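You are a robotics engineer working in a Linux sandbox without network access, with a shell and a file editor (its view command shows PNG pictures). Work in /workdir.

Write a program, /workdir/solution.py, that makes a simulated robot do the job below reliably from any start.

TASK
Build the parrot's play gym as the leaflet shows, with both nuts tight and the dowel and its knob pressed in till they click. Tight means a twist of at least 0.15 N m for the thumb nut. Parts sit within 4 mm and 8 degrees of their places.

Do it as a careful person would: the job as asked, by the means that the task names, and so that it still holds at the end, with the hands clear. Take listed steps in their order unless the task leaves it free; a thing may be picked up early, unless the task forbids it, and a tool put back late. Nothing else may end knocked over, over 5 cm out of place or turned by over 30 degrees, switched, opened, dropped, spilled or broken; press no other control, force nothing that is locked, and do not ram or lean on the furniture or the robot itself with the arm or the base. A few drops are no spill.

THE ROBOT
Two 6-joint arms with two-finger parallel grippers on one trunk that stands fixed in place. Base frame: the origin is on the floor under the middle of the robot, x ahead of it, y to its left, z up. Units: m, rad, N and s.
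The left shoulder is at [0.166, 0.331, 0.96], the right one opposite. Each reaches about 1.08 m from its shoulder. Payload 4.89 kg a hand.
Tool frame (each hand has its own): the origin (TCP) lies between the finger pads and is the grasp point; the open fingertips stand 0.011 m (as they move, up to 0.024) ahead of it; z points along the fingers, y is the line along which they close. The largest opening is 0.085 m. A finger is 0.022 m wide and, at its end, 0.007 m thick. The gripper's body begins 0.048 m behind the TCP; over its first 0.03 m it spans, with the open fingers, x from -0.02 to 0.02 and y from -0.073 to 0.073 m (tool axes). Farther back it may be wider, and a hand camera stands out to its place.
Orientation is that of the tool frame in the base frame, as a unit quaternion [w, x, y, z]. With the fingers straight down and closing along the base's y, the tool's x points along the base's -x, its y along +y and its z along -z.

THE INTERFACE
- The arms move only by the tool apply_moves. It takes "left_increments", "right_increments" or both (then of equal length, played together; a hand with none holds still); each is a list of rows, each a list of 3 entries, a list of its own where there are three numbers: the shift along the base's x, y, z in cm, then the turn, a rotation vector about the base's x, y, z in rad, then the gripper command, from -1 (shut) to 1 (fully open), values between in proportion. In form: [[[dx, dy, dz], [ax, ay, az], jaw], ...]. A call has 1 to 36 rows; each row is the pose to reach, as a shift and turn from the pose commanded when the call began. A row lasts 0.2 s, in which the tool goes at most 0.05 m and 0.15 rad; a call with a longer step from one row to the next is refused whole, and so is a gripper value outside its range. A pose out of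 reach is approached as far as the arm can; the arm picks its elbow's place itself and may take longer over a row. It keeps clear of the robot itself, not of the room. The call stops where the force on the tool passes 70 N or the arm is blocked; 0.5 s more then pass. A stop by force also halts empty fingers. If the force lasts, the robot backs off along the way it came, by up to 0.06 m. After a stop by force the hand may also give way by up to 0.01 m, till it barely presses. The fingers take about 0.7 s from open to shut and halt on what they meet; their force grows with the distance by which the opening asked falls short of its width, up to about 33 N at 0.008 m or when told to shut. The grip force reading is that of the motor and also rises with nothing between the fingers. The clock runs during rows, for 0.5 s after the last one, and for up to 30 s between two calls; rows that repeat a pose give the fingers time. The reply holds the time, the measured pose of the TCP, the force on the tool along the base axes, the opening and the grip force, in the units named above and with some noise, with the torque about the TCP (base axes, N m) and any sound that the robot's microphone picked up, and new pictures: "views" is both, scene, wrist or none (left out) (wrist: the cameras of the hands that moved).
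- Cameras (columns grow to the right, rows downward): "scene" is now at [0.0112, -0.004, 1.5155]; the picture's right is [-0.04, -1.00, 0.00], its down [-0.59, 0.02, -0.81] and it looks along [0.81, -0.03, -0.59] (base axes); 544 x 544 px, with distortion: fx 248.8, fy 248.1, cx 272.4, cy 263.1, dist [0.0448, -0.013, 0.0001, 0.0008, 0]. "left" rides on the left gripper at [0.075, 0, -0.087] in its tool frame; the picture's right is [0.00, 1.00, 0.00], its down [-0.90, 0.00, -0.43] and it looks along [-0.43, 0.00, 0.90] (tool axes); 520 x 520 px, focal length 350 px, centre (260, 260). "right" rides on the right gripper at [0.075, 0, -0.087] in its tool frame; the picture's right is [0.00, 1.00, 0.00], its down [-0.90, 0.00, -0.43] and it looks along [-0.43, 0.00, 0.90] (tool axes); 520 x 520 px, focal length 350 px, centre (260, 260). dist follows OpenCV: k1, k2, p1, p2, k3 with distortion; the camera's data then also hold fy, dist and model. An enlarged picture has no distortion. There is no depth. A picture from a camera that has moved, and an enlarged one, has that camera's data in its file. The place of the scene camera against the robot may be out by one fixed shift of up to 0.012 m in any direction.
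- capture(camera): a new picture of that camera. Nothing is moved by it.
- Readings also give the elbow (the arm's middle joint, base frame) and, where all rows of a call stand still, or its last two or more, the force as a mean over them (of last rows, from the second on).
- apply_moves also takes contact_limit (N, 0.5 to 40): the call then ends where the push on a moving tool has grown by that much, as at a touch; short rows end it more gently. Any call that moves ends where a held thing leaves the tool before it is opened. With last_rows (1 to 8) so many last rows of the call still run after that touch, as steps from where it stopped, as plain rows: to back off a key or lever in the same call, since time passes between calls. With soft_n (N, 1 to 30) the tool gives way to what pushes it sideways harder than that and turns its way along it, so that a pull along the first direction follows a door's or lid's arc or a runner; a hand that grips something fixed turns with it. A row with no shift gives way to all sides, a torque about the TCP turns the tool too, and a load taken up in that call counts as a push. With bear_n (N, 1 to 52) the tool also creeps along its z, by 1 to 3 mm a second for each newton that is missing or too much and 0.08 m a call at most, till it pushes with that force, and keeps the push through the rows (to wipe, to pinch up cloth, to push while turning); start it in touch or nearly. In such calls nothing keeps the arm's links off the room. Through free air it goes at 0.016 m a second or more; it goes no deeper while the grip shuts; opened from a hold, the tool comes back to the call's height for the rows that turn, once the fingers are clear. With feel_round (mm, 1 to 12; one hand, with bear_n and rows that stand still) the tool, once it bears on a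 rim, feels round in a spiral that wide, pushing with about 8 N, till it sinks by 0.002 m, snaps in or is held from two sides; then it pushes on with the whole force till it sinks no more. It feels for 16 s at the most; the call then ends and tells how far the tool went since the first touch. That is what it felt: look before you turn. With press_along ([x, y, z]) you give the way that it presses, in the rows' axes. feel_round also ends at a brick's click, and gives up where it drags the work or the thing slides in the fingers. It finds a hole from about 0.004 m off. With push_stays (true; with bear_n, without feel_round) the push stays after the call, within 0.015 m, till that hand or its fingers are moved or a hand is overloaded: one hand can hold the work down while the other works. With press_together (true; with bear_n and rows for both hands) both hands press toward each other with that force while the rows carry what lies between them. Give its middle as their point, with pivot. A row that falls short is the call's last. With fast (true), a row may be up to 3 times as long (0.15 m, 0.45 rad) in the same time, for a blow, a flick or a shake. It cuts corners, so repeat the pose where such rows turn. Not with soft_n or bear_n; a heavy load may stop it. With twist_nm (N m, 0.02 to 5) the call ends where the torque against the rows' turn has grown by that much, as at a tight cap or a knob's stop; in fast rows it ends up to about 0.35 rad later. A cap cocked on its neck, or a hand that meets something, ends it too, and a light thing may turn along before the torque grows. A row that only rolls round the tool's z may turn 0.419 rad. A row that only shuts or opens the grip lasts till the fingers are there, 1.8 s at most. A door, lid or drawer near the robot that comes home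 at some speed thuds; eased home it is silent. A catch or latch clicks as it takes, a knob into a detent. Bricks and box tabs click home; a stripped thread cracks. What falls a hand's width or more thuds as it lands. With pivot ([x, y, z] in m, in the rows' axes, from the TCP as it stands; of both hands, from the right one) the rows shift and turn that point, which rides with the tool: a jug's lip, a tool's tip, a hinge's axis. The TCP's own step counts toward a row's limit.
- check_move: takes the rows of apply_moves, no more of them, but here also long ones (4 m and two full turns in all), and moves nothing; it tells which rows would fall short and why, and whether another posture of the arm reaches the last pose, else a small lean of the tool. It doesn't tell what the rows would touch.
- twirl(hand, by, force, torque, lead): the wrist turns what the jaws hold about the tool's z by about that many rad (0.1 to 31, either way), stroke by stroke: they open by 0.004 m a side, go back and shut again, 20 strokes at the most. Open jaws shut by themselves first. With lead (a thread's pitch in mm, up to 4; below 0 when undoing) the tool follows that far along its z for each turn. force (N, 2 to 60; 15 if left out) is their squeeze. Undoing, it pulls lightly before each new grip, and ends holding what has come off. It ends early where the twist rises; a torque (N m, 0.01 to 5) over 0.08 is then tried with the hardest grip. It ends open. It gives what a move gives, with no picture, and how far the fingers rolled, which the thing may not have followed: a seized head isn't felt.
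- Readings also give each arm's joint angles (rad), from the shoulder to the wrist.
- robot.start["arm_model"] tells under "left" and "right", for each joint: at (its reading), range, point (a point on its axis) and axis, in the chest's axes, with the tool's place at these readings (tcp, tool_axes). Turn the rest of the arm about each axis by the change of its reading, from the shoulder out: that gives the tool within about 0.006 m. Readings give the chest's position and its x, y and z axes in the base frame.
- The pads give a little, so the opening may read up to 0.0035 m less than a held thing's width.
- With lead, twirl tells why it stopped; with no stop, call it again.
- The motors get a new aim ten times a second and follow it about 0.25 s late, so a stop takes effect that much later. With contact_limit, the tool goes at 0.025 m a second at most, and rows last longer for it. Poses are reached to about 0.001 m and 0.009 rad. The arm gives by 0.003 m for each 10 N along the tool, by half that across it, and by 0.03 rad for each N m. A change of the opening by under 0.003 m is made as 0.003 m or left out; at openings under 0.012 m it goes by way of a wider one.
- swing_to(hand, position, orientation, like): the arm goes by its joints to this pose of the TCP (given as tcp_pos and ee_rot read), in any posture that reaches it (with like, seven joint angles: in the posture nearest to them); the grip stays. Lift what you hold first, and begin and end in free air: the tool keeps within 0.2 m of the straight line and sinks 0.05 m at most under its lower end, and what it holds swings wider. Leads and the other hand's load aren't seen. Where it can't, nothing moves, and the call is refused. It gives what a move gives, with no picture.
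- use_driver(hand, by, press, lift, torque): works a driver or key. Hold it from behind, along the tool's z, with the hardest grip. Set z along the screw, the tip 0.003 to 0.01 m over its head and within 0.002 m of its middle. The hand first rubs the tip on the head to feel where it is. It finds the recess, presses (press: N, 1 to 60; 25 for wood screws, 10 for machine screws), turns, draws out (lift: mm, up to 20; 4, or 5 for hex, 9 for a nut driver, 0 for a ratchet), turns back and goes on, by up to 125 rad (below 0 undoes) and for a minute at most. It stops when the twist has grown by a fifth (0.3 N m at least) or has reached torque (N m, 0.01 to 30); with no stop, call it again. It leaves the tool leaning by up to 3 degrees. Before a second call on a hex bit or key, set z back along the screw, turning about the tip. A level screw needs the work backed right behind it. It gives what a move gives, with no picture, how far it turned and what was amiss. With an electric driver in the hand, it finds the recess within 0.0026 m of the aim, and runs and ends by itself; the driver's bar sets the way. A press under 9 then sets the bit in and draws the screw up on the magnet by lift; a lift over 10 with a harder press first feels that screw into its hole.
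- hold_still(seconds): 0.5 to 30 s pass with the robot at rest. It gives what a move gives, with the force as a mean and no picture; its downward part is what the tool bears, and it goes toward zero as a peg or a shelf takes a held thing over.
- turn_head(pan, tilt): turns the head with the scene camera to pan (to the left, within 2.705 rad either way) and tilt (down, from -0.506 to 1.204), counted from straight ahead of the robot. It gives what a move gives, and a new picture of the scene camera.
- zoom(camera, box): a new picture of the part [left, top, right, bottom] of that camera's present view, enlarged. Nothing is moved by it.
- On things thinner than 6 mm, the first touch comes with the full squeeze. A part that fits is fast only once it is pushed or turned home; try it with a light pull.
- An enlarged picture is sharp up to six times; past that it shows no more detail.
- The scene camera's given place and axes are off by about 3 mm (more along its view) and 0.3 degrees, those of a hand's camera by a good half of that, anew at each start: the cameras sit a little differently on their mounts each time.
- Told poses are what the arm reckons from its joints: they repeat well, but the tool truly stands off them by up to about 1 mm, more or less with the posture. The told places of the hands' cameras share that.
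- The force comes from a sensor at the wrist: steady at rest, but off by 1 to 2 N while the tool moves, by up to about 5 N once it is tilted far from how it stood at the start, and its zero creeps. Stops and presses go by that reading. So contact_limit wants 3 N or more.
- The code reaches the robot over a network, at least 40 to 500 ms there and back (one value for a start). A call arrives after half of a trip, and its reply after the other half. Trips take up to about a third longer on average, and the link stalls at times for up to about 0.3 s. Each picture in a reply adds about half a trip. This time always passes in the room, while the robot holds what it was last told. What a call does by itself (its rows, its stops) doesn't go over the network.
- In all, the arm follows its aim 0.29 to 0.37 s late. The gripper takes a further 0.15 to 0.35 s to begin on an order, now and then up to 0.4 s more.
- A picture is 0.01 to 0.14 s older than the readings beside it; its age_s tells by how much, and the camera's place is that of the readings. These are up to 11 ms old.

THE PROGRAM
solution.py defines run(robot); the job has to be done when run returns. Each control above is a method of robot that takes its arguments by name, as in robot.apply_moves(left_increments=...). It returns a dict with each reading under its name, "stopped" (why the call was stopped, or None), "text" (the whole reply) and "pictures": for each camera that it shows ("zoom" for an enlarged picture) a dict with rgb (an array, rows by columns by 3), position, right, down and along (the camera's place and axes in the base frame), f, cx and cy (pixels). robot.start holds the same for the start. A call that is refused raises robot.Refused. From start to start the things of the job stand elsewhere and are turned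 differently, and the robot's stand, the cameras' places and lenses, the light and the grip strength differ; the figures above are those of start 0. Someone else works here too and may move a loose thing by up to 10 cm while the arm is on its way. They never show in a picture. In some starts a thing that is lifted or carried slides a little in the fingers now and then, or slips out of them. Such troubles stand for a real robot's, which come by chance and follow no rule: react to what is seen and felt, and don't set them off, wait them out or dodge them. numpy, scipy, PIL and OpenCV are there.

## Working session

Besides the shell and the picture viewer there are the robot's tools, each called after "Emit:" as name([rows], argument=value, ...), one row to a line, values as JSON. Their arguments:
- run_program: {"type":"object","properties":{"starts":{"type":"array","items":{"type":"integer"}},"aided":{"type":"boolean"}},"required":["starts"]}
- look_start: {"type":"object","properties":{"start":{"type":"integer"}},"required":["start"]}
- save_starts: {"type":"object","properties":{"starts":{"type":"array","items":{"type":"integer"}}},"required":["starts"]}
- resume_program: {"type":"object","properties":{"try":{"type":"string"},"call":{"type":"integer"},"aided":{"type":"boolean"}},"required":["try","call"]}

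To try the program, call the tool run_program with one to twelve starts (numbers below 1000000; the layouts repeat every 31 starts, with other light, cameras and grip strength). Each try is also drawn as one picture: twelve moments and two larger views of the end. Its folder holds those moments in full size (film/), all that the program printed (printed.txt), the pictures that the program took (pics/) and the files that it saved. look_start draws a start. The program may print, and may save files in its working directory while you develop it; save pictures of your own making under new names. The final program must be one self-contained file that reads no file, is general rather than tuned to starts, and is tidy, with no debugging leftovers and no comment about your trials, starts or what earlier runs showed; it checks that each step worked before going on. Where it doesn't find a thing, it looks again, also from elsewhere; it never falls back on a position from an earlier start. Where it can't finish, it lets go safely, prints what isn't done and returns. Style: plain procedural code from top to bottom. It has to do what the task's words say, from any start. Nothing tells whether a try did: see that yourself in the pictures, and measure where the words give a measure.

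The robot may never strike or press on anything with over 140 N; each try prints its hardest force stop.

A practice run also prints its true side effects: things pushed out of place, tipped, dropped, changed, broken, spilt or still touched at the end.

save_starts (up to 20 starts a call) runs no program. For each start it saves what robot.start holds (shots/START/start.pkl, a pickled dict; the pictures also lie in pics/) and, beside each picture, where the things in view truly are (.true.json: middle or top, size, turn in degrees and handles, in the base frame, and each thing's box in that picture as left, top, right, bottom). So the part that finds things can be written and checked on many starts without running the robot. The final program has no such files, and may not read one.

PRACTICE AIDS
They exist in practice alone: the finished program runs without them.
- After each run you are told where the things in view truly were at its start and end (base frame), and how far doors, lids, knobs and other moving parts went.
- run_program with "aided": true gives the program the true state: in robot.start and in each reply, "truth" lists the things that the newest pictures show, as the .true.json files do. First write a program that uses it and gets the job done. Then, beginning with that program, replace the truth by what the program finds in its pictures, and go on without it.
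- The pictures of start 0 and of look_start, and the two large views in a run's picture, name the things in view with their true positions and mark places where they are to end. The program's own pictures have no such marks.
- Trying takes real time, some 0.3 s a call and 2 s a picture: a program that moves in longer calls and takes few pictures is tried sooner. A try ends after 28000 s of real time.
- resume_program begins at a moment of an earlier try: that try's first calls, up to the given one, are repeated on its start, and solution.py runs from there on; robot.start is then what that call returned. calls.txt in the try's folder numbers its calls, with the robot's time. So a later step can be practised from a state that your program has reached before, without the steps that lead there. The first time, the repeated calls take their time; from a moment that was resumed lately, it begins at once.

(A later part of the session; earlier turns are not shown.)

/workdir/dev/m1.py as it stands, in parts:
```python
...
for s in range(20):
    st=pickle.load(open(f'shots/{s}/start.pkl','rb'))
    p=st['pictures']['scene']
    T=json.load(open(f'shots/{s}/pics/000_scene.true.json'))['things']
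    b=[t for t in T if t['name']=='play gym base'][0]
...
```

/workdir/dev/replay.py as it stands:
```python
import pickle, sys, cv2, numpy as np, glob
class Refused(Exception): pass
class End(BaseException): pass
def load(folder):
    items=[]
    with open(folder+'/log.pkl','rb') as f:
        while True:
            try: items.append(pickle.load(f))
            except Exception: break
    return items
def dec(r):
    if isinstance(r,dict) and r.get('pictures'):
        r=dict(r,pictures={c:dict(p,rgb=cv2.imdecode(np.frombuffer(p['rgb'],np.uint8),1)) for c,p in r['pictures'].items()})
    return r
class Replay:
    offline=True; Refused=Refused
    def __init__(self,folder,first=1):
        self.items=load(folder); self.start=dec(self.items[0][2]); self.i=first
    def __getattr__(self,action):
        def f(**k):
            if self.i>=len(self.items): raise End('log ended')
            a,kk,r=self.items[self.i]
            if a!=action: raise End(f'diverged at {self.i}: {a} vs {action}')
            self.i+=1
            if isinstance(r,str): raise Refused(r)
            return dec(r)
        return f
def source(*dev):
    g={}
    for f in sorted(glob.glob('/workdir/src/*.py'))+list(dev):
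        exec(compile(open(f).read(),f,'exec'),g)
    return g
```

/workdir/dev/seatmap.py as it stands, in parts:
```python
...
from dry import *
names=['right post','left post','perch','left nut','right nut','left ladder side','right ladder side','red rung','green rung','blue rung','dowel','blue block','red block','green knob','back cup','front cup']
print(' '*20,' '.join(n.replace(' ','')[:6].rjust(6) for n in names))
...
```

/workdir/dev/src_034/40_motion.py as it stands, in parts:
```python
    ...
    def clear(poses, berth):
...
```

```bash
cd /workdir; cat src/60_survey.py; cat dev/b7.py; cat dev/b2.py; cat dev/x.py
```

```text
# ---------------------------------------------------------------- the first look round

def add_thing(name, kind_name, colour, shape=None, **more):
    THINGS[name] = dict(kind=kind_name, colour=colour, shape=shape or shapes()[kind_name], T=None, last=None,
                        hand=None, on="rack" if name in RACK_PLACES else None, done=False, fast=False, doubt=False,
                        sought=False, **more)


def set_up(robot):
    JOB.clear()
    THINGS.clear()
    start = robot.start
    JOB.update({"robot": robot, "reading": start, "lens": start["pictures"], "table": TABLE_GUESS, "table tint": {},
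                "correction": {camera: np.eye(4) for camera in CAMERAS}, "right end": -2.0, "clicked": False,
                "free force": {}, "table outline": oblong(0.83, 0, 0.2, 0.45).astype(np.float32)})
    JOB["aim"] = {hand: tool(hand) for hand in HANDS}
    JOB["jaw"] = {hand: FULL_OPENING for hand in HANDS}
    JOB["mount"] = {hand: inverse(tool(hand)) @ told_pose(start["pictures"][hand]) for hand in HANDS}
    add_thing("base", "base", "wood")
    for name, kind_name, colour, seat, mates, entry in leaflet_steps():
        add_thing(name, kind_name, colour, seat=pose((seat + BASE_TOP * Z) * MM), mates=mates, entry=entry * MM,
                  stop=STOPS.get(kind_name, 0) * MM)
    add_thing("rack", "rack", "wood", loaded("rack", {name: in_rack(name) for name in RACK_PLACES}))


def largest_patch(mask, gaps):
    """The pixels round the rim of the mask's largest patch, once gaps of some pixels are closed; or None."""
    mask = cv2.morphologyEx(mask.astype(np.uint8), cv2.MORPH_CLOSE, np.ones((gaps, gaps)))
    mask = cv2.morphologyEx(mask, cv2.MORPH_OPEN, np.ones((3, 3)))
    return max(cv2.findContours(mask, cv2.RETR_EXTERNAL, cv2.CHAIN_APPROX_NONE)[0], key=cv2.contourArea, default=None)


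def find_table():
    """Find the table top's outline and the leaflet; returns a view of all of it."""
    view = look("scene", box((0.5, 1.4), (-0.8, 0.8), [JOB["table"]]))
    rim = largest_patch(painted(view, "table", 0.12) & (tints(view)[1] > -0.7), 5)
    if rim is None:
        raise Mishap("no table is in sight")
    JOB["table outline"] = on_level(view, cv2.convexHull(rim)[:, 0], JOB["table"])[:, :2].astype(np.float32)
    JOB["right end"] = JOB["table outline"][:, 1].min() - 0.15
    find_leaflet(view)
    return view


def front_edge(spots):
    """The straight line along which the most of the nearer spots lie: its normal, and its distance along that."""
    spots = spots[spots[:, 0] < spots[:, 0].min() + 0.16]
    normals = np.array([spin(Z, yaw)[:3, 0] for yaw in np.arange(-30, 30, 0.5)])
    distances = np.arange(0.5, 1.4, MM)
    counts = np.array([np.maximum(0, 0.006 - np.abs(spots @ normal - distances[:, None])).sum(1) for normal in normals])
    best = np.unravel_index(counts.argmax(), counts.shape)
    return normals[best[0]], distances[best[1]]


def find_leaflet(view):
    """Enter the leaflet, and the room behind it where its stand is, as a thing to keep clear of."""
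    corners = project(view, np.c_[JOB["table outline"], np.full(len(JOB["table outline"]), JOB["table"])])[0]
    over_table = cv2.fillConvexPoly(np.zeros(view["rgb"].shape[:2], np.uint8), corners.astype(np.int32), 1)
    rim = largest_patch(painted(view, "white") & (cv2.erode(over_table, np.ones((11, 11))) > 0), 7)
    if rim is None or cv2.contourArea(cv2.convexHull(rim)) < 300:
        return
    spots = on_level(view, rim[:, 0], JOB["table"])
    back, distance = front_edge(spots)
    across, behind = np.cross(Z, back), spots @ back - distance
    ends = np.quantile(spots[(behind > -0.005) & (behind < 0.04)] @ across, (0, 1))
    half = np.ptp(ends) / MM / 2 + 2
    add_thing("leaflet", "leaflet", "white", make_shape(
        [slab([(-6, 0), (-6, 8), (150, 275), (260, 275), (260, 0)], (-half, half), [0, 2, 1])], spacing=50, mesh=15))
    THINGS["leaflet"]["T"] = frame(back, across, Z, back * distance + across * ends.mean() + Z * JOB["table"])


def table_tiles():
    """Enlarged scene pictures that cover the table between them."""
    low, high = JOB["table outline"].min(0), JOB["table outline"].max(0)
    for y in np.linspace(low[1] + 0.24, high[1] - 0.24, 3):
        yield look("scene", box((low[0], high[0] - 0.15), (y - 0.24, y + 0.24), [JOB["table"]]))


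def find_board(name, overview):
    """Find the base or the rack, first roughly and then in an enlarged picture."""
    board = THINGS[name]
    for view in itertools.chain([overview], table_tiles()):
        T = likeliest(find_in(view, name))[0]
        if T is not None:
            close = look("scene", apply(T, box((-0.14, 0.14), (-0.18, 0.18), (0, 0.15 if name == "rack" else 0))))
            T, score = likeliest(find_in(close, name))
            if score > 0.3:
                board["T"] = T
                return close
    raise Mishap(f"the {name} is not to be seen")


def in_rack(name):
    return pose(np.array([*RACK_PLACES[name], RACK_TOP]) * MM)


def rack_pose(name):
    return THINGS["rack"]["T"] @ in_rack(name)


def loaded(name, places):
    """A board and the parts that stand on it, at these poses in its frame, as one shape."""
    riders = [apply(T, corners) for part, T in places.items() for corners in THINGS[part]["shape"]["corners"]]
    return make_shape([corners / MM for corners in shapes()[name]["corners"] + riders], spacing=4, mesh=10)


def calibrate(views):
    """Fit the base's pose and the cameras' true seats to pictures of the base from several sides.

    Each arm may stand a little off its told places, and each picture a little off that again."""
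    base, others = THINGS["base"], solids(["base"])
    base_moves = MOVES[[0, 1, 2, 5]]
    camera_trust = [[2 * MM] * 3 + [0.003] * 3 + [0.7 * MM] * 3] * 2 + [[10 * MM] * 3 + [0.005] * 3 + [MM] * 3]
    trust = np.r_[[0.1] * 4, np.ravel(camera_trust), [0.3 * MM] * 3 * len(views)]
    amounts, start = np.zeros(len(trust)), base["T"]
    for reach in (4, 2.5, 1.5, 1, 0.7, 0.5):
        terms = []
        for k, view in enumerate(views):
            first, seat, own = reach == 4, 4 + 9 * CAMERAS.index(view["camera"]), 31 + 3 * k
            edges = outline(base["shape"], view["base"] if first else base["T"], view, others)
            offsets, sure, slack = edge_terms(view, edges, reach)
            rates = np.zeros((len(offsets), len(trust)))
            rates[:, :4] = edge_rates(view, edges, base_moves, start[:3, 3])
            camera_moves = np.kron(np.eye(2), view["T"][:3, :3].T)
            rates[:, seat:seat + 6] = -edge_rates(view, edges, camera_moves, view["T"][:3, 3])
            rates[:, seat + 6:seat + 9] = rates[:, own:own + 3] = -rates[:, :3]
            if first:
                seen_off = [*(view["base"] - start)[:3, 3], turn_between(start, view["base"])[2]]
                offsets, slack = offsets + rates[:, :4] @ seen_off, 10 * slack
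            terms.append((rates, offsets, sure * (0.02 if view["camera"] == "scene" else 0.2), slack))
        amounts += robust_step(*map(np.concatenate, zip(*terms)), trust, amounts)[0]
        base["T"] = moved(start, base_moves, amounts[:4], start[:3, 3])
        cameras = dict(zip(CAMERAS, amounts[4:31].reshape(3, 3, 3)))
        JOB["correction"] = {camera: pose(shift, turn) for camera, (shift, turn, _) in cameras.items()}
        for view, own_shift in zip(views, amounts[31:].reshape(-1, 3)):
            camera = view["camera"]
            view["T"] = shifted(view["told"] @ JOB["correction"][camera], cameras[camera][2] + own_shift)
    JOB["table"] = base["T"][2, 3]


def view_base(hand):
    """Pictures of the base's near part, with the hand turned several ways."""
    side, base, views = 1 if hand == "left" else -1, THINGS["base"], []
    for yaw, pitch, distance in ((-60, 0, 0.26), (30, 10, 0.2), (130, -25, 0.26), (-20, 15, 0.16)):
        target = apply(base["T"], np.array([-40, 60 * side, BASE_TOP]) * MM)
        bearing = np.degrees(np.arctan2(target[1] - 0.42 * side, target[0] - 0.06))
        for farther in (0, 0.04, 0.08, 0.12, 0.18):
            T = drawn_in(hand, viewpoint(hand, target, distance + farther, bearing + yaw * side, pitch))
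            if in_reach(hand, T) and hand_room(hand, T, FULL_OPENING, solids(), 0.04) >= 0.04 and route(hand, T):
                travel(hand, T)
                view, others = look(hand), solids(["base"])
                rough = search(base["shape"], [base["T"]], view, FLAT_MOVES, [0.034, 0.034, 0.004], 2 * MM, others)
                if rough:
                    view["base"], share, _ = refine(base["shape"], rough[0], [view], MOVES[[0, 1, 2, 5]], others,
                                                    reaches=(4, 2.5, 1.5, 1))
                    if share > 0.4:
                        views.append(view)
                break
    return views


def learn_cameras(overview):
    """Learn from the base how the cameras truly sit; False if it wasn't made out or was moved meanwhile."""
    base = THINGS["base"]
    base["T"] = THINGS["rack"]["T"] = None
    first = find_board("base", overview)
    first["base"] = base["T"]
    find_board("rack", overview)
    views = [view_base(hand) for hand in HANDS[::-1]]
    park("left")
    T, score = likeness("base", base["T"], look("scene", apply(base["T"], base["shape"]["cloud"])))
    if min(map(len, views)) < 2 or score < 0.3 or farthest(base["shape"], T, base["T"]) > MM:
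        return False
    calibrate([first] + views[0] + views[1])
    return True


def survey():
    """Find the table, the boards and the parts, and learn how the cameras truly sit."""
    for hand in HANDS:
        above = shifted(tool(hand), Z * max(0.0, PARKED[hand][2, 3] - tool(hand)[2, 3]))
        glide(hand, line(tool(hand), above) + sweep(hand, above, PARKED[hand]))
    JOB["lens"] = dict(JOB["lens"], scene=call("turn_head", pan=0.0, tilt=0.72)["pictures"]["scene"])
    if not any(learn_cameras(find_table()) for _ in range(3)):
        raise Mishap("the hands' cameras do not make out the base")
    rack = THINGS["rack"]
    rack["T"] = None
    find_board("rack", find_table())
    rack["shape"] = shapes()["rack"]
    for name in RACK_PLACES:
        THINGS[name]["T"] = rack_pose(name)
    JOB["tiles"] = list(table_tiles())
    for name in ORDER:
        if THINGS[name]["T"] is None:
            T, score = likeliest([fit for view in JOB["tiles"] for fit in find_in(view, name)])
            THINGS[name]["T"] = T if score > SURE else None
    for name in ORDER:
        if THINGS[name]["T"] is None:
            locate(name, JOB["tiles"])
    nuts = [THINGS["left nut"], THINGS["right nut"]]
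    if all(nut["T"] is not None for nut in nuts) and nuts[0]["T"][1, 3] < nuts[1]["T"][1, 3]:
        nuts[0]["T"], nuts[1]["T"] = nuts[1]["T"], nuts[0]["T"]


from x import *
import json,os
g=source(); ims=[]
for d in sys.argv[1:]:
    it=load(d); a,k,r=next(i for i in it if i[0]=='zoom'); pic=dec(r)['pictures']['zoom']
    g['JOB'].update({'table':0.74,'table tint':{},'correction':{'scene':np.eye(4)}}); g['THINGS'].clear()
    v=g['as_view']('scene',pic)
    top=g['painted'](v,'table',0.12)&(g['tints'](v)[1]>-0.7)
    im=v['rgb'][...,::-1].copy(); m=im.copy(); m[top]=(0.5*m[top]+[127,0,127]).astype(np.uint8)
    print(d,g['JOB']['table tint'])
    ims.append(np.vstack([im[100:400],m[100:400]]))
cv2.imwrite('dev/a.png',np.hstack(ims))
from x import *
import json,re,os
def src(d):
    g={}
    for f in sorted(glob.glob(d+'/*.py')): exec(compile(open(f).read(),f,'exec'),g)
    return g
old,new=src('/workdir/dev/src_031'),src('/workdir/src')
seen={}
for d in sorted(glob.glob('runs/0[123]*_start*')):
    s=int(d.split('start')[1]); f=d+'/pics/005_zoom'
    if os.path.exists(f+'.png') and int(d[5:8])>=14: seen[s]=f
ims=[]
for s,f in sorted(seen.items(),key=lambda p:(p[0]%31,p[0])):
    j=json.load(open(f+'.json')); out=[]
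    pic=dict(j,rgb=cv2.imread(f+'.png')[...,::-1].copy())
    for g in (old,new):
        g['JOB'].update({'table':0.74,'table tint':{},'correction':{'scene':np.eye(4)}}); g['THINGS'].clear()
        v=g['as_view']('scene',pic); g['look']=lambda *a,v=v:v
        g['find_table'](); L=g['THINGS'].get('leaflet')
        out.append((L['T'][0,3]*1000,L['T'][1,3]*1000,g['heading'](L['T']),L['shape']['high'][1]*1000))
    o,n=np.array(out)
    print('%d/%d: %.0f %.0f %.1f %.0f'%(s%31,s,*n), '(old %.0f %.0f %.1f %.0f)'%tuple(o) if (np.abs(o-n)>[4,5,1.2,5]).any() else '',end=' | ')
import sys; sys.path.insert(0,'dev')
from replay import *
def env(ck,*dev):
    g={'_CFG':{}}
    for f in sorted(glob.glob('/workdir/src/*.py'))+['dev/rec.py','dev/trace.py',*dev]: exec(compile(open(f).read(),f,'exec'),g)
    things,job,n=pickle.load(open(ck,'rb'))
    folder=ck.split('/ck/')[0]; it=load(folder)
    for t in things.values():
        if t['kind'] in g['shapes'](): t['shape']=g['shapes']()[t['kind']]
    g['THINGS'].update(things); g['JOB'].update(job)
    g['JOB']['reading']=next(r for a,k,r in it[n::-1] if isinstance(r,dict) and 'left_tcp_pos' in r)
    g['JOB']['robot']=g['_Rec'](Replay(folder,n+1)); g['JOB']['n0']=job.get('n0',0)+n
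    g['it']=it
    return g
def overlay(g,view,items,box=None,k=3,others=()):
    im=cv2.resize(view['rgb'][...,::-1].copy(),None,fx=k,fy=k,interpolation=cv2.INTER_CUBIC)
    for (shape,T),col in zip(items,[(255,0,255),(0,255,255),(255,255,0),(0,0,255)]*5):
        for p in g['outline'](shape,T,view,others)['pixels']: cv2.circle(im,tuple(np.round((p*k+(k-1)/2)*16).astype(int)),14,col,-1,cv2.LINE_AA,4)
    if view['camera']!='scene': im=im[::-1,::-1]
    if box: x,y,w,h=box; im=im[y*k:(y+h)*k,x*k:(x+w)*k]
    return im.copy()
def view_of(g,n,n0=0):
    it=g['it']; i=n-n0
    g['JOB']['reading']=next(r for a,k,r in it[i::-1] if isinstance(r,dict) and 'left_tcp_pos' in r)
    return g['as_view'](it[i][1]['camera'],list(dec(it[i][2])['pictures'].values())[0])
```

```bash
cd /workdir; cat > dev/b8.py <<'EOF'
from x import *
import json,re,os,traceback
def src(d):
    g={}
    for f in sorted(glob.glob(d+'/*.py')): exec(compile(open(f).read(),f,'exec'),g)
    return g
old,new=src('/workdir/dev/src_034'),src('/workdir/src')
seen={}
for d in sorted(glob.glob('runs/0[123]*_start*')):
    s=int(d.split('start')[1]); f=d+'/pics/005_zoom'
    if os.path.exists(f+'.png') and int(d[5:8])>=14: seen[s]=f
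for s,f in sorted(seen.items(),key=lambda p:(p[0]%31,p[0])):
    j=json.load(open(f+'.json')); out=[]
    pic=dict(j,rgb=cv2.imread(f+'.png')[...,::-1].copy())
    for g in (old,new):
        g['JOB'].clear()
        g['JOB'].update({'table':0.74,'table tint':{},'correction':{'scene':np.eye(4)},"table outline": g['oblong'](0.83, 0, 0.2, 0.45).astype(np.float32)}); g['THINGS'].clear()
        v=g['as_view']('scene',pic); g['look']=lambda *a,v=v:v
        try:
            g['find_table'](); L=g['THINGS'].get('leaflet'); o=g['JOB']['table outline']
            out.append((L['T'][0,3]*1000,L['T'][1,3]*1000,g['heading'](L['T']),L['shape']['high'][1]*1000,*(o.min(0)*1000),*(o.max(0)*1000),*g['JOB']['table tint']['scene']))
        except Exception as e: out.append([np.nan]*11)
    o,n=np.array(out)
    print('%d/%d: L %.0f %.0f %.1f %.0f T %.0f %.0f %.0f %.0f tint %.2f %.2f %.2f'%(s%31,s,*n), '(old %.0f %.0f %.1f %.0f T %.0f %.0f %.0f %.0f tint %.2f %.2f %.2f)'%tuple(o) if not (np.abs(o-n)<[4,5,1.2,5,10,10,10,10,.02,.02,.1]).all() else '')
EOF
OMP_NUM_THREADS=1 python dev/b8.py 2>&1 | tail -90
```

```text
0/93: L 1029 72 4.0 219 T 585 -585 1305 673 tint -0.12 -0.19 4.54 
1/94: L 1071 127 2.0 230 T 596 -572 1317 688 tint -0.13 -0.14 4.39 
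2/95: L 1084 9 6.5 221 T 594 -676 1321 591 tint -0.14 -0.14 4.64 
3/96: L 1061 76 9.5 218 T 587 -547 1312 721 tint -0.14 -0.16 4.54 
4/97: L 1022 165 2.5 205 T 573 -536 1287 728 tint -0.16 -0.15 4.36 
5/98: L 1073 -88 -1.5 218 T 590 -666 1313 599 tint -0.18 -0.12 4.45 
6/99: L 1059 -27 -1.5 217 T 580 -579 1294 680 tint -0.21 -0.07 4.63 
7/100: L 1072 -48 9.5 220 T 597 -591 1337 683 tint -0.24 -0.10 4.58 (old nan nan nan nan T nan nan nan nan tint nan nan nan)
8/70: L 1097 24 1.5 219 T 592 -581 1314 683 tint -0.19 -0.05 4.51 
8/101: L 1106 28 0.0 221 T 591 -591 1331 693 tint -0.25 -0.12 4.49 (old nan nan nan nan T nan nan nan nan tint nan nan nan)
9/102: L 1091 166 1.5 216 T 589 -537 1310 733 tint -0.19 -0.13 4.67 
10/103: L 1088 83 -5.5 218 T 587 -574 1312 696 tint -0.22 -0.12 4.46 
11/73: L 1078 102 0.0 230 T 588 -537 1314 727 tint -0.12 -0.21 4.38 (old 1081 104 -1.5 231 T 591 -537 1305 727 tint -0.13 -0.22 4.43)
11/104: L 1094 108 0.0 232 T 603 -538 1335 736 tint -0.10 -0.16 4.37 (old 1097 110 -1.5 233 T 603 -536 1325 736 tint -0.11 -0.16 4.49)
12/105: L 1065 139 0.0 215 T 576 -533 1278 721 tint -0.16 -0.13 4.56 
13/106: L 1095 25 0.0 216 T 592 -581 1308 680 tint -0.08 -0.21 4.65 (old 1095 25 0.0 216 T 592 -580 1308 680 tint -0.10 -0.21 4.76)
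14/76: L 1033 58 3.0 219 T 584 -594 1306 673 tint -0.21 -0.13 4.50 
15/77: L 1086 46 2.5 218 T 591 -588 1313 682 tint -0.14 -0.18 4.66 
16/78: L 1097 -22 3.5 219 T 591 -593 1313 675 tint -0.18 -0.12 4.54 
17/79: L 1095 -71 -1.5 218 T 587 -673 1310 596 tint -0.18 -0.13 4.65 
18/80: L 1065 -13 -2.5 220 T 592 -688 1326 585 tint -0.15 -0.19 4.70 
19/81: L 1105 44 2.5 219 T 599 -579 1333 703 tint -0.18 -0.15 4.61 
20/82: L 1104 145 0.0 220 T 590 -580 1319 694 tint -0.20 -0.14 4.61 
21/83: L 1070 183 0.0 233 T 584 -487 1304 779 tint -0.16 -0.11 4.45 
22/84: L 1080 -38 -1.5 216 T 588 -631 1312 631 tint -0.15 -0.13 4.48 
23/85: L 1076 43 6.5 215 T 585 -626 1301 631 tint -0.16 -0.17 4.64 
```

```bash
cd /workdir; ls shots | tr '\n' ' '; ls shots/124 shots/124/pics; python - <<'EOF'
import json,glob
f=glob.glob('/workdir/shots/124/pics/*scene*.true.json')[0]
print(json.dumps(json.load(open(f)))[:1500])
EOF
```

```text
0 1 10 11 12 124 125 126 127 128 129 13 130 131 132 133 134 135 136 137 138 139 14 140 141 142 143 144 145 146 147 15 155 156 157 158 159 16 160 161 162 163 164 165 166 167 168 169 17 170 18 19 2 3 4 5 6 7 8 9 shots/124:
pics
start.pkl

shots/124/pics:
000_left.json
000_left.png
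000_left.true.json
000_right.json
000_right.png
000_right.true.json
000_scene.json
000_scene.png
000_scene.true.json
{"time_s": 0.0, "things": [{"name": "play gym base", "centre": [0.889, 0.073, 0.752], "size": [0.32, 0.2, 0.025], "yaw": -90.0, "tilt": 0, "foot_top_z": [0.74, 0.765], "box": [216, 253, 300, 289]}, {"name": "perch post", "centre": [0.86, 0.479, 0.841], "size": [0.022, 0.022, 0.193], "yaw": -94.0, "tilt": 0, "foot_top_z": [0.745, 0.938], "box": [143, 235, 161, 274]}, {"name": "perch post", "centre": [0.934, 0.474, 0.841], "size": [0.022, 0.022, 0.193], "yaw": -94.0, "tilt": 0, "foot_top_z": [0.745, 0.938], "box": [151, 230, 167, 262]}, {"name": "long perch", "centre": [0.67, 0.01, 0.749], "size": [0.304, 0.024, 0.018], "yaw": -84.0, "tilt": 0, "foot_top_z": [0.74, 0.758], "box": [230, 304, 319, 319]}, {"name": "ladder side", "centre": [0.891, 0.421, 0.814], "size": [0.012, 0.128, 0.13], "yaw": -94.0, "tilt": 0, "foot_top_z": [0.749, 0.879], "box": [165, 235, 181, 278]}, {"name": "ladder side", "centre": [0.887, 0.367, 0.814], "size": [0.012, 0.128, 0.13], "yaw": -94.0, "tilt": 0, "foot_top_z": [0.749, 0.879], "box": [178, 236, 194, 279]}, {"name": "red rung", "centre": [0.671, 0.272, 0.749], "size": [0.113, 0.019, 0.019], "yaw": -95.0, "tilt": 0, "foot_top_z": [0.74, 0.759], "box": [183, 306, 216, 315]}, {"name": "yellow rung", "centre": [0.738, 0.44, 0.749], "size": [0.113, 0.019, 0.019], "yaw": -31.0, "tilt": 0, "foot_top_z": [0.74, 0.759], "box": [143, 285, 172, 309]}, {"name": "green rung", "centre": [0.765, 0.314, 0.749], "size": [0.113, 0.019, 0.019], "yaw": -103.0, "til
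```

```bash
cd /workdir; cat src/90_job.py src/00_head.py
```

```text
# ---------------------------------------------------------------- the job

def fetch(name):
    """Pick the part up with a grip that takes it to its seat, or else bring it nearer to that; True if it is held."""
    thing = THINGS[name]
    if thing["T"] is None:
        raise Mishap(f"the {name} is nowhere to be seen")
    plan = (plan_move(name, solids([name])) or plan_shift(name, source_site(name, solids([name])))
            or plan_askew(name) or plan_clearing(name))
    if plan:
        carry_out(plan)
    elif not slide_base(lambda T: -room(thing["shape"], thing["T"], [(shapes()["base"], T, 0.0)], 0.03)):
        if not drag(name):
            for part in [name, *loose_near(name, 0.05)]:
                THINGS[part]["doubt"] = not THINGS[part]["on"]
            raise Mishap(f"there is no grip for the {name}")
        take_stock()
    return thing["hand"] is not None


def seated(name):
    """Whether the part is in its seat, and wants no more than to be made fast."""
    thing = THINGS[name]
    return (thing["on"] == "base" and short_of_seat(name) < thing["stop"] + 0.0028
            and (thing["stop"] > 0 or np.linalg.norm(turn_between(thing["T"], seat_pose(name))) < np.radians(6)))


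def check_seat(name):
    """Make sure that the part is at home: by its click if it has one, else by looking."""
    thing = THINGS[name]
    if thing["kind"] in ("dowel", "knob") and thing["fast"]:
        thing["T"] = seat_pose(name)
        return
    seat = seat_pose(name)
    at_hand = [hand for hand in HANDS if gap_between(tool(hand), PARKED[hand]) > 0.5
               and telling(name, seat, unit((seat - lens(hand)["T"])[:3, 3]))]
    if not (at_hand and inspect(look(at_hand[0]), name)):
        view = look_at(apply(seat, thing["shape"]["skin"]), functools.partial(telling, name, seat))
        if not (view and inspect(view, name)):
            thing["fast"] = False
            raise Mishap(f"the {name} is not at home in its seat")
    if thing["stop"] > 0 and not thing["fast"]:
        raise Mishap(f"the {name} is not fast")


def advance(name, mishaps):
    """Bring the part one stage nearer to being built in; True once it is seen to be."""
    thing = THINGS[name]
    empty_hands(but=name)
    if thing["hand"]:
        seat = seat_site(name)
        plan = choose_grip(seat, seat)
        if not (plan and mishaps % 2) and put_aside(name):
            thing["doubt"] = True
        elif not plan:
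            set_down_as_held(name)
        if not thing["hand"]:
            take_stock()
            return False
        regard_as(name, plan)
    elif not seated(name) and not fetch(name):
        return False
    if thing["hand"]:
        insert(name)
    if thing["hand"] or not thing["fast"]:
        make_fast(name)
    check_seat(name)
    if thing["kind"] in ("dowel", "knob"):
        attempt(true_up, name)
    return True


def fetch_early(name):
    """Bring a loose part nearer now if the parts that go in before it would bar the way to it."""
    thing = THINGS[name]
    for _ in range(6):
        try:
            empty_hands()
            if thing["on"] or thing["T"] is None:
                return
            later = plan_move(name, foreseen(name, meanwhile=False))
            if later and later["cost"] < AWKWARD:
                return
            plan = plan_move(name, solids([name]), straight=False)
            if not later:
                plan = plan or plan_askew(name) or plan_clearing(name)
            if not plan or later and plan["cost"] + 2 > later["cost"]:
                return
            if carry_out(plan) and plan["source"]["name"] == name:
                return
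        except Mishap as mishap:
            print(mishap)
            attempt(take_stock)


def build_in(name):
    """Keep at a part until it is built in; False if mishaps keep that from it."""
    mishaps = 0
    for _ in range(20):
        try:
            if advance(name, mishaps):
                THINGS[name]["done"] = True
                return True
        except Mishap as mishap:
            print(mishap)
            mishaps += 3 if THINGS[name]["sought"] else 1
            if mishaps > 7:
                break
            THINGS[name]["sought"] = False
            attempt(take_stock)
    return False


def draw_base_near():
    if remoteness(THINGS["base"]["T"]) > LONG_REACH:
        slide_base(remoteness)


def build():
    survey()
    attempt(draw_base_near)
    for name in ORDER:
        fetch_early(name)
    for _ in range(len(ORDER) + 8):
        attempt(take_stock, True)
        attempt(draw_base_near)
        undone = [name for name in ORDER if not THINGS[name]["done"]]
        if not undone or not build_in(undone[0]):
            return


def clear_away():
    """Lay down what is still held and take the hands out of the way."""
    for hand in HANDS:
        for lay in (put_aside, set_down_as_held):
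            if held_by(hand):
                attempt(lay, held_by(hand))
        attempt(park, hand)


def attempt(step, *arguments):
    try:
        step(*arguments)
    except Mishap as mishap:
        print(mishap)


def run(robot):
    set_up(robot)
    attempt(build)
    clear_away()
    undone = [name for name in ORDER if not THINGS[name]["done"]]
    print("Not built in: " + ", ".join(undone) if undone else "The play gym is built.")
"""Builds the parrot's play gym as its leaflet shows.

Every part has a shape model that is fitted to the edges in the pictures: to find it, to see how it
sits in the fingers, and to check it once it is built in. Grips and routes are chosen by reach and
by clearance from everything that has been seen.
"""
import functools
import itertools

import cv2
import numpy as np
from scipy.spatial import ConvexHull
from scipy.spatial.transform import Rotation

MM = 0.001
FULL_OPENING = 0.085
FINGER_GAP = 0.009                   # how much wider than a part the fingers open for it
LEAST_ROOM, AMPLE_ROOM = 0.0012, 0.007
HOVER = 0.008                        # how far a part hovers over its first touch while it is lined up
LIFT_OFF = 0.02
SLIDE = 0.02                         # how far a part may have slid down in the fingers unnoticed
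SMALL = 0.05                         # how far a small part reaches from its middle at the most
AWKWARD = 6.0                        # the cost of a grip from which laying the part down first may pay
NUT_TWIST = 0.25                     # N m, well over the 0.15 that counts as tight
HANDS = ("left", "right")
CAMERAS = HANDS + ("scene",)
BOARDS = ("base", "rack")
MAX_STRETCH = 0.806                  # shoulder to wrist; the arm is straight at 0.817
LINK_RADIUS = 0.055
EASY_REACH, LONG_REACH = 0.92, 0.965   # from a shoulder to the farther post
TABLE_GUESS = 0.74                   # the table's height until the hands' cameras have measured it
FOUND = 0.45                         # the likeness from which a thing counts as seen
SURE = 0.65                          # the likeness from which one picture is enough
X, Y, Z = np.eye(3)
MOVES = np.eye(6)                    # shifts along x, y, z, then turns about them
FLAT_MOVES = MOVES[[0, 1, 5]]

JOB = {}                             # the robot, its newest readings and its calibration
THINGS = {}                          # what is known of each thing, by name


class Mishap(Exception):
    """A step went wrong in a way that looking and trying again may mend."""
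```

```bash
cd /workdir; cat > dev/b9.py <<'EOF'
from x import *
import json,re,os,traceback
g=source()
want={'red rung':'red','yellow rung':'yellow','green rung':'green','blue rung':'blue','long perch':'wood','play gym base':'wood'}
rows=[]
for s in sorted(int(d.split('/')[1]) for d in glob.glob('shots/*')):
    st=pickle.load(open(f'shots/{s}/start.pkl','rb')); pic=st['pictures']['scene']
    tr=json.load(open(f'shots/{s}/pics/000_scene.true.json'))['things']
    g['JOB'].clear(); g['THINGS'].clear()
    g['JOB'].update({'table':0.74,'table tint':{},'correction':{'scene':np.eye(4)},"table outline": g['oblong'](0.83, 0, 0.2, 0.45).astype(np.float32)})
    v0=g['as_view']('scene',pic)
    pix,_=g['project'](v0,g['box']((0.5,1.4),(-0.8,0.8),[0.74]))
    lo,hi=np.clip(pix.min(0)-4,0,544),np.clip(pix.max(0)+4,0,544); w=int(min((hi-lo).max(),542)); l,t=np.clip((lo+hi-w)/2,0,544-w).astype(int)
    k=544/w
    p=dict(pic,rgb=cv2.resize(pic['rgb'][t:t+w,l:l+w],(544,544),interpolation=cv2.INTER_CUBIC),f=pic['f']*k,cx=(pic['cx']-l)*k,cy=(pic['cy']-t)*k)
    v=g['as_view']('scene',p); g['look']=lambda *a,v=v:v
    try:
        g['find_table'](); L=g['THINGS'].get('leaflet'); o=g['JOB']['table outline']
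        lf=[t_ for t_ in tr if 'leaflet' in t_['name']]
        print('%d/%d:'%(s%31,s),'L %.0f %.0f %.1f %.0f'%(L['T'][0,3]*1000,L['T'][1,3]*1000,g['heading'](L['T']),L['shape']['high'][1]*1000) if L else 'NO LEAFLET','T %.0f %.0f %.0f %.0f'%(*(o.min(0)*1000),*(o.max(0)*1000)),'tint %.2f %.2f %.2f'%tuple(g['JOB']['table tint'].get('scene',(9,9,9))), (lf[0]['centre'][:2],lf[0]['yaw']) if lf else '')
    except Exception as e: print(s,'EXC',repr(e))
EOF
OMP_NUM_THREADS=1 python dev/b9.py 2>&1 | sort -t/ -n -k1,1 -s | tail -70
```

```text
0/0: L 1054 82 5.0 223 T 599 -582 1339 709 tint -0.22 -0.14 4.73 
0/124: L 1031 65 5.5 218 T 584 -596 1299 680 tint -0.20 -0.16 4.66 
0/155: L 1029 66 5.0 218 T 582 -600 1305 687 tint -0.17 -0.23 4.67 
1/1: L 1062 121 2.5 228 T 578 -592 1308 695 tint -0.21 -0.13 4.60 
1/125: L 1075 124 1.5 233 T 595 -586 1316 702 tint -0.08 -0.22 4.62 
1/156: L 1054 122 3.5 231 T 570 -588 1301 683 tint -0.18 -0.11 4.34 
2/2: L 1071 -5 6.5 216 T 581 -697 1302 578 tint -0.18 -0.15 4.53 
2/126: L 1086 -55 6.5 169 T 586 -704 1313 580 tint -0.19 -0.15 4.77 
2/157: L 1079 -19 6.5 211 T 586 -707 1319 574 tint -0.19 -0.14 4.49 
3/3: L 1162 110 5.0 225 T 591 -536 1248 754 tint -0.22 -0.13 4.67 
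3/127: L 1057 92 9.0 216 T 585 -531 1309 748 tint -0.20 -0.15 4.67 
3/158: L 1058 77 9.5 219 T 580 -556 1321 728 tint -0.22 -0.12 4.48 
4/4: L 1034 165 2.0 202 T 578 -545 1307 743 tint -0.17 -0.14 4.50 
4/128: L 1033 169 1.5 204 T 577 -537 1314 753 tint -0.22 -0.12 4.55 
4/159: L 1050 166 2.0 182 T 589 -523 1325 776 tint -0.17 -0.16 4.46 
5/5: L 1080 -101 -0.5 221 T 586 -689 1326 598 tint -0.17 -0.16 4.42 
5/129: L 1061 -116 -1.0 215 T 576 -700 1303 587 tint -0.20 -0.14 4.64 
5/160: L 1072 -99 -0.5 217 T 580 -684 1312 592 tint -0.23 -0.17 4.74 
6/6: L 1080 -29 -1.0 222 T 589 -594 1325 696 tint -0.24 -0.08 4.57 
6/130: L 1074 -28 0.0 217 T 589 -594 1309 684 tint -0.16 -0.11 4.34 
6/161: L 1071 -25 -1.0 218 T 586 -586 1314 690 tint -0.13 -0.14 4.46 
7/7: L 1060 -33 8.5 219 T 591 -582 1323 700 tint -0.17 -0.16 4.55 
7/131: L 1057 -38 8.5 218 T 583 -590 1317 704 tint -0.20 -0.10 4.54 
7/162: L 1051 -44 8.5 217 T 577 -596 1313 698 tint -0.26 -0.05 4.59 
8/8: L 1083 31 1.0 214 T 582 -583 1301 694 tint -0.16 -0.17 4.56 
8/132: L 1107 25 1.5 221 T 588 -600 1330 694 tint -0.18 -0.09 4.27 
8/163: L 1086 38 0.5 218 T 585 -578 1306 700 tint -0.10 -0.19 4.37 
9/9: L 1110 114 1.0 177 T 594 -564 1345 740 tint -0.21 -0.12 4.32 
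9/133: L 1078 161 0.5 216 T 581 -548 1308 731 tint -0.10 -0.24 4.40 
9/164: L 1085 158 1.0 217 T 579 -557 1320 728 tint -0.18 -0.13 4.56 
10/10: L 1091 79 -6.0 219 T 589 -587 1321 700 tint -0.23 -0.04 4.52 
10/134: L 1087 75 -6.0 221 T 583 -593 1316 699 tint -0.21 -0.15 4.38 
10/165: L 1076 71 -5.5 220 T 578 -595 1306 690 tint -0.19 -0.10 4.27 
11/11: L 1090 79 -0.5 200 T 597 -540 1326 738 tint -0.15 -0.18 4.42 
11/135: L 1076 112 -0.5 231 T 582 -537 1313 742 tint -0.20 -0.15 4.61 
11/166: L 1079 110 -0.5 228 T 582 -537 1309 747 tint -0.16 -0.15 4.29 
12/12: L 1090 108 -0.5 185 T 586 -548 1326 743 tint -0.19 -0.13 4.50 
12/136: L 1079 146 -0.5 216 T 579 -539 1306 739 tint -0.16 -0.12 4.38 
12/167: L 1092 130 -1.0 192 T 590 -527 1328 765 tint -0.09 -0.18 4.38 
13/13: L 1080 22 0.0 217 T 577 -593 1305 682 tint -0.15 -0.09 4.33 
13/137: L 1092 32 0.5 217 T 586 -586 1316 698 tint -0.17 -0.17 4.38 
13/168: L 1101 16 0.5 220 T 589 -605 1331 685 tint -0.20 -0.02 4.63 
14/14: L 1029 50 3.0 216 T 580 -606 1311 675 tint -0.19 -0.13 4.64 
14/138: L 1056 59 3.5 211 T 601 -598 1344 700 tint -0.13 -0.15 4.49 
14/169: L 1038 60 3.0 216 T 581 -600 1268 693 tint -0.13 -0.23 4.65 
15/15: L 1074 44 3.5 218 T 573 -598 1304 695 tint -0.17 -0.18 4.51 
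15/139: L 1078 36 3.0 218 T 583 -601 1303 678 tint -0.17 -0.13 4.26 
15/170: L 1073 46 2.5 216 T 577 -589 1303 685 tint -0.17 -0.17 4.63 
16/16: L 1103 -6 3.5 218 T 594 -581 1321 702 tint -0.19 -0.16 4.76 
16/140: L 1092 -7 2.0 221 T 579 -592 1315 700 tint -0.04 -0.19 4.47 
17/17: L 1082 -94 -1.5 203 T 577 -686 1317 594 tint -0.17 -0.11 4.46 
17/141: L 1096 -91 0.0 218 T 591 -709 1324 580 tint -0.19 -0.17 4.48 
18/18: L 1055 -20 -2.5 215 T 585 -695 1319 592 tint -0.18 -0.15 4.52 
18/142: L 1061 -65 -2.0 177 T 589 -699 1324 587 tint -0.21 -0.13 4.74 
19/19: L 1079 48 2.5 217 T 583 -581 1308 699 tint -0.15 -0.16 4.55 
19/143: L 1076 25 5.5 217 T 587 -593 1312 684 tint -0.13 -0.20 4.69 
20/144: L 1072 143 -1.0 217 T 569 -588 1288 696 tint -0.16 -0.15 4.58 
21/145: L 1066 191 1.5 232 T 579 -494 1312 794 tint -0.18 -0.11 4.15 
22/146: L 1079 -43 -2.5 220 T 577 -646 1307 639 tint -0.18 -0.17 4.62 
23/147: L 1079 33 7.0 216 T 581 -648 1307 629 tint -0.17 -0.15 4.59 
```

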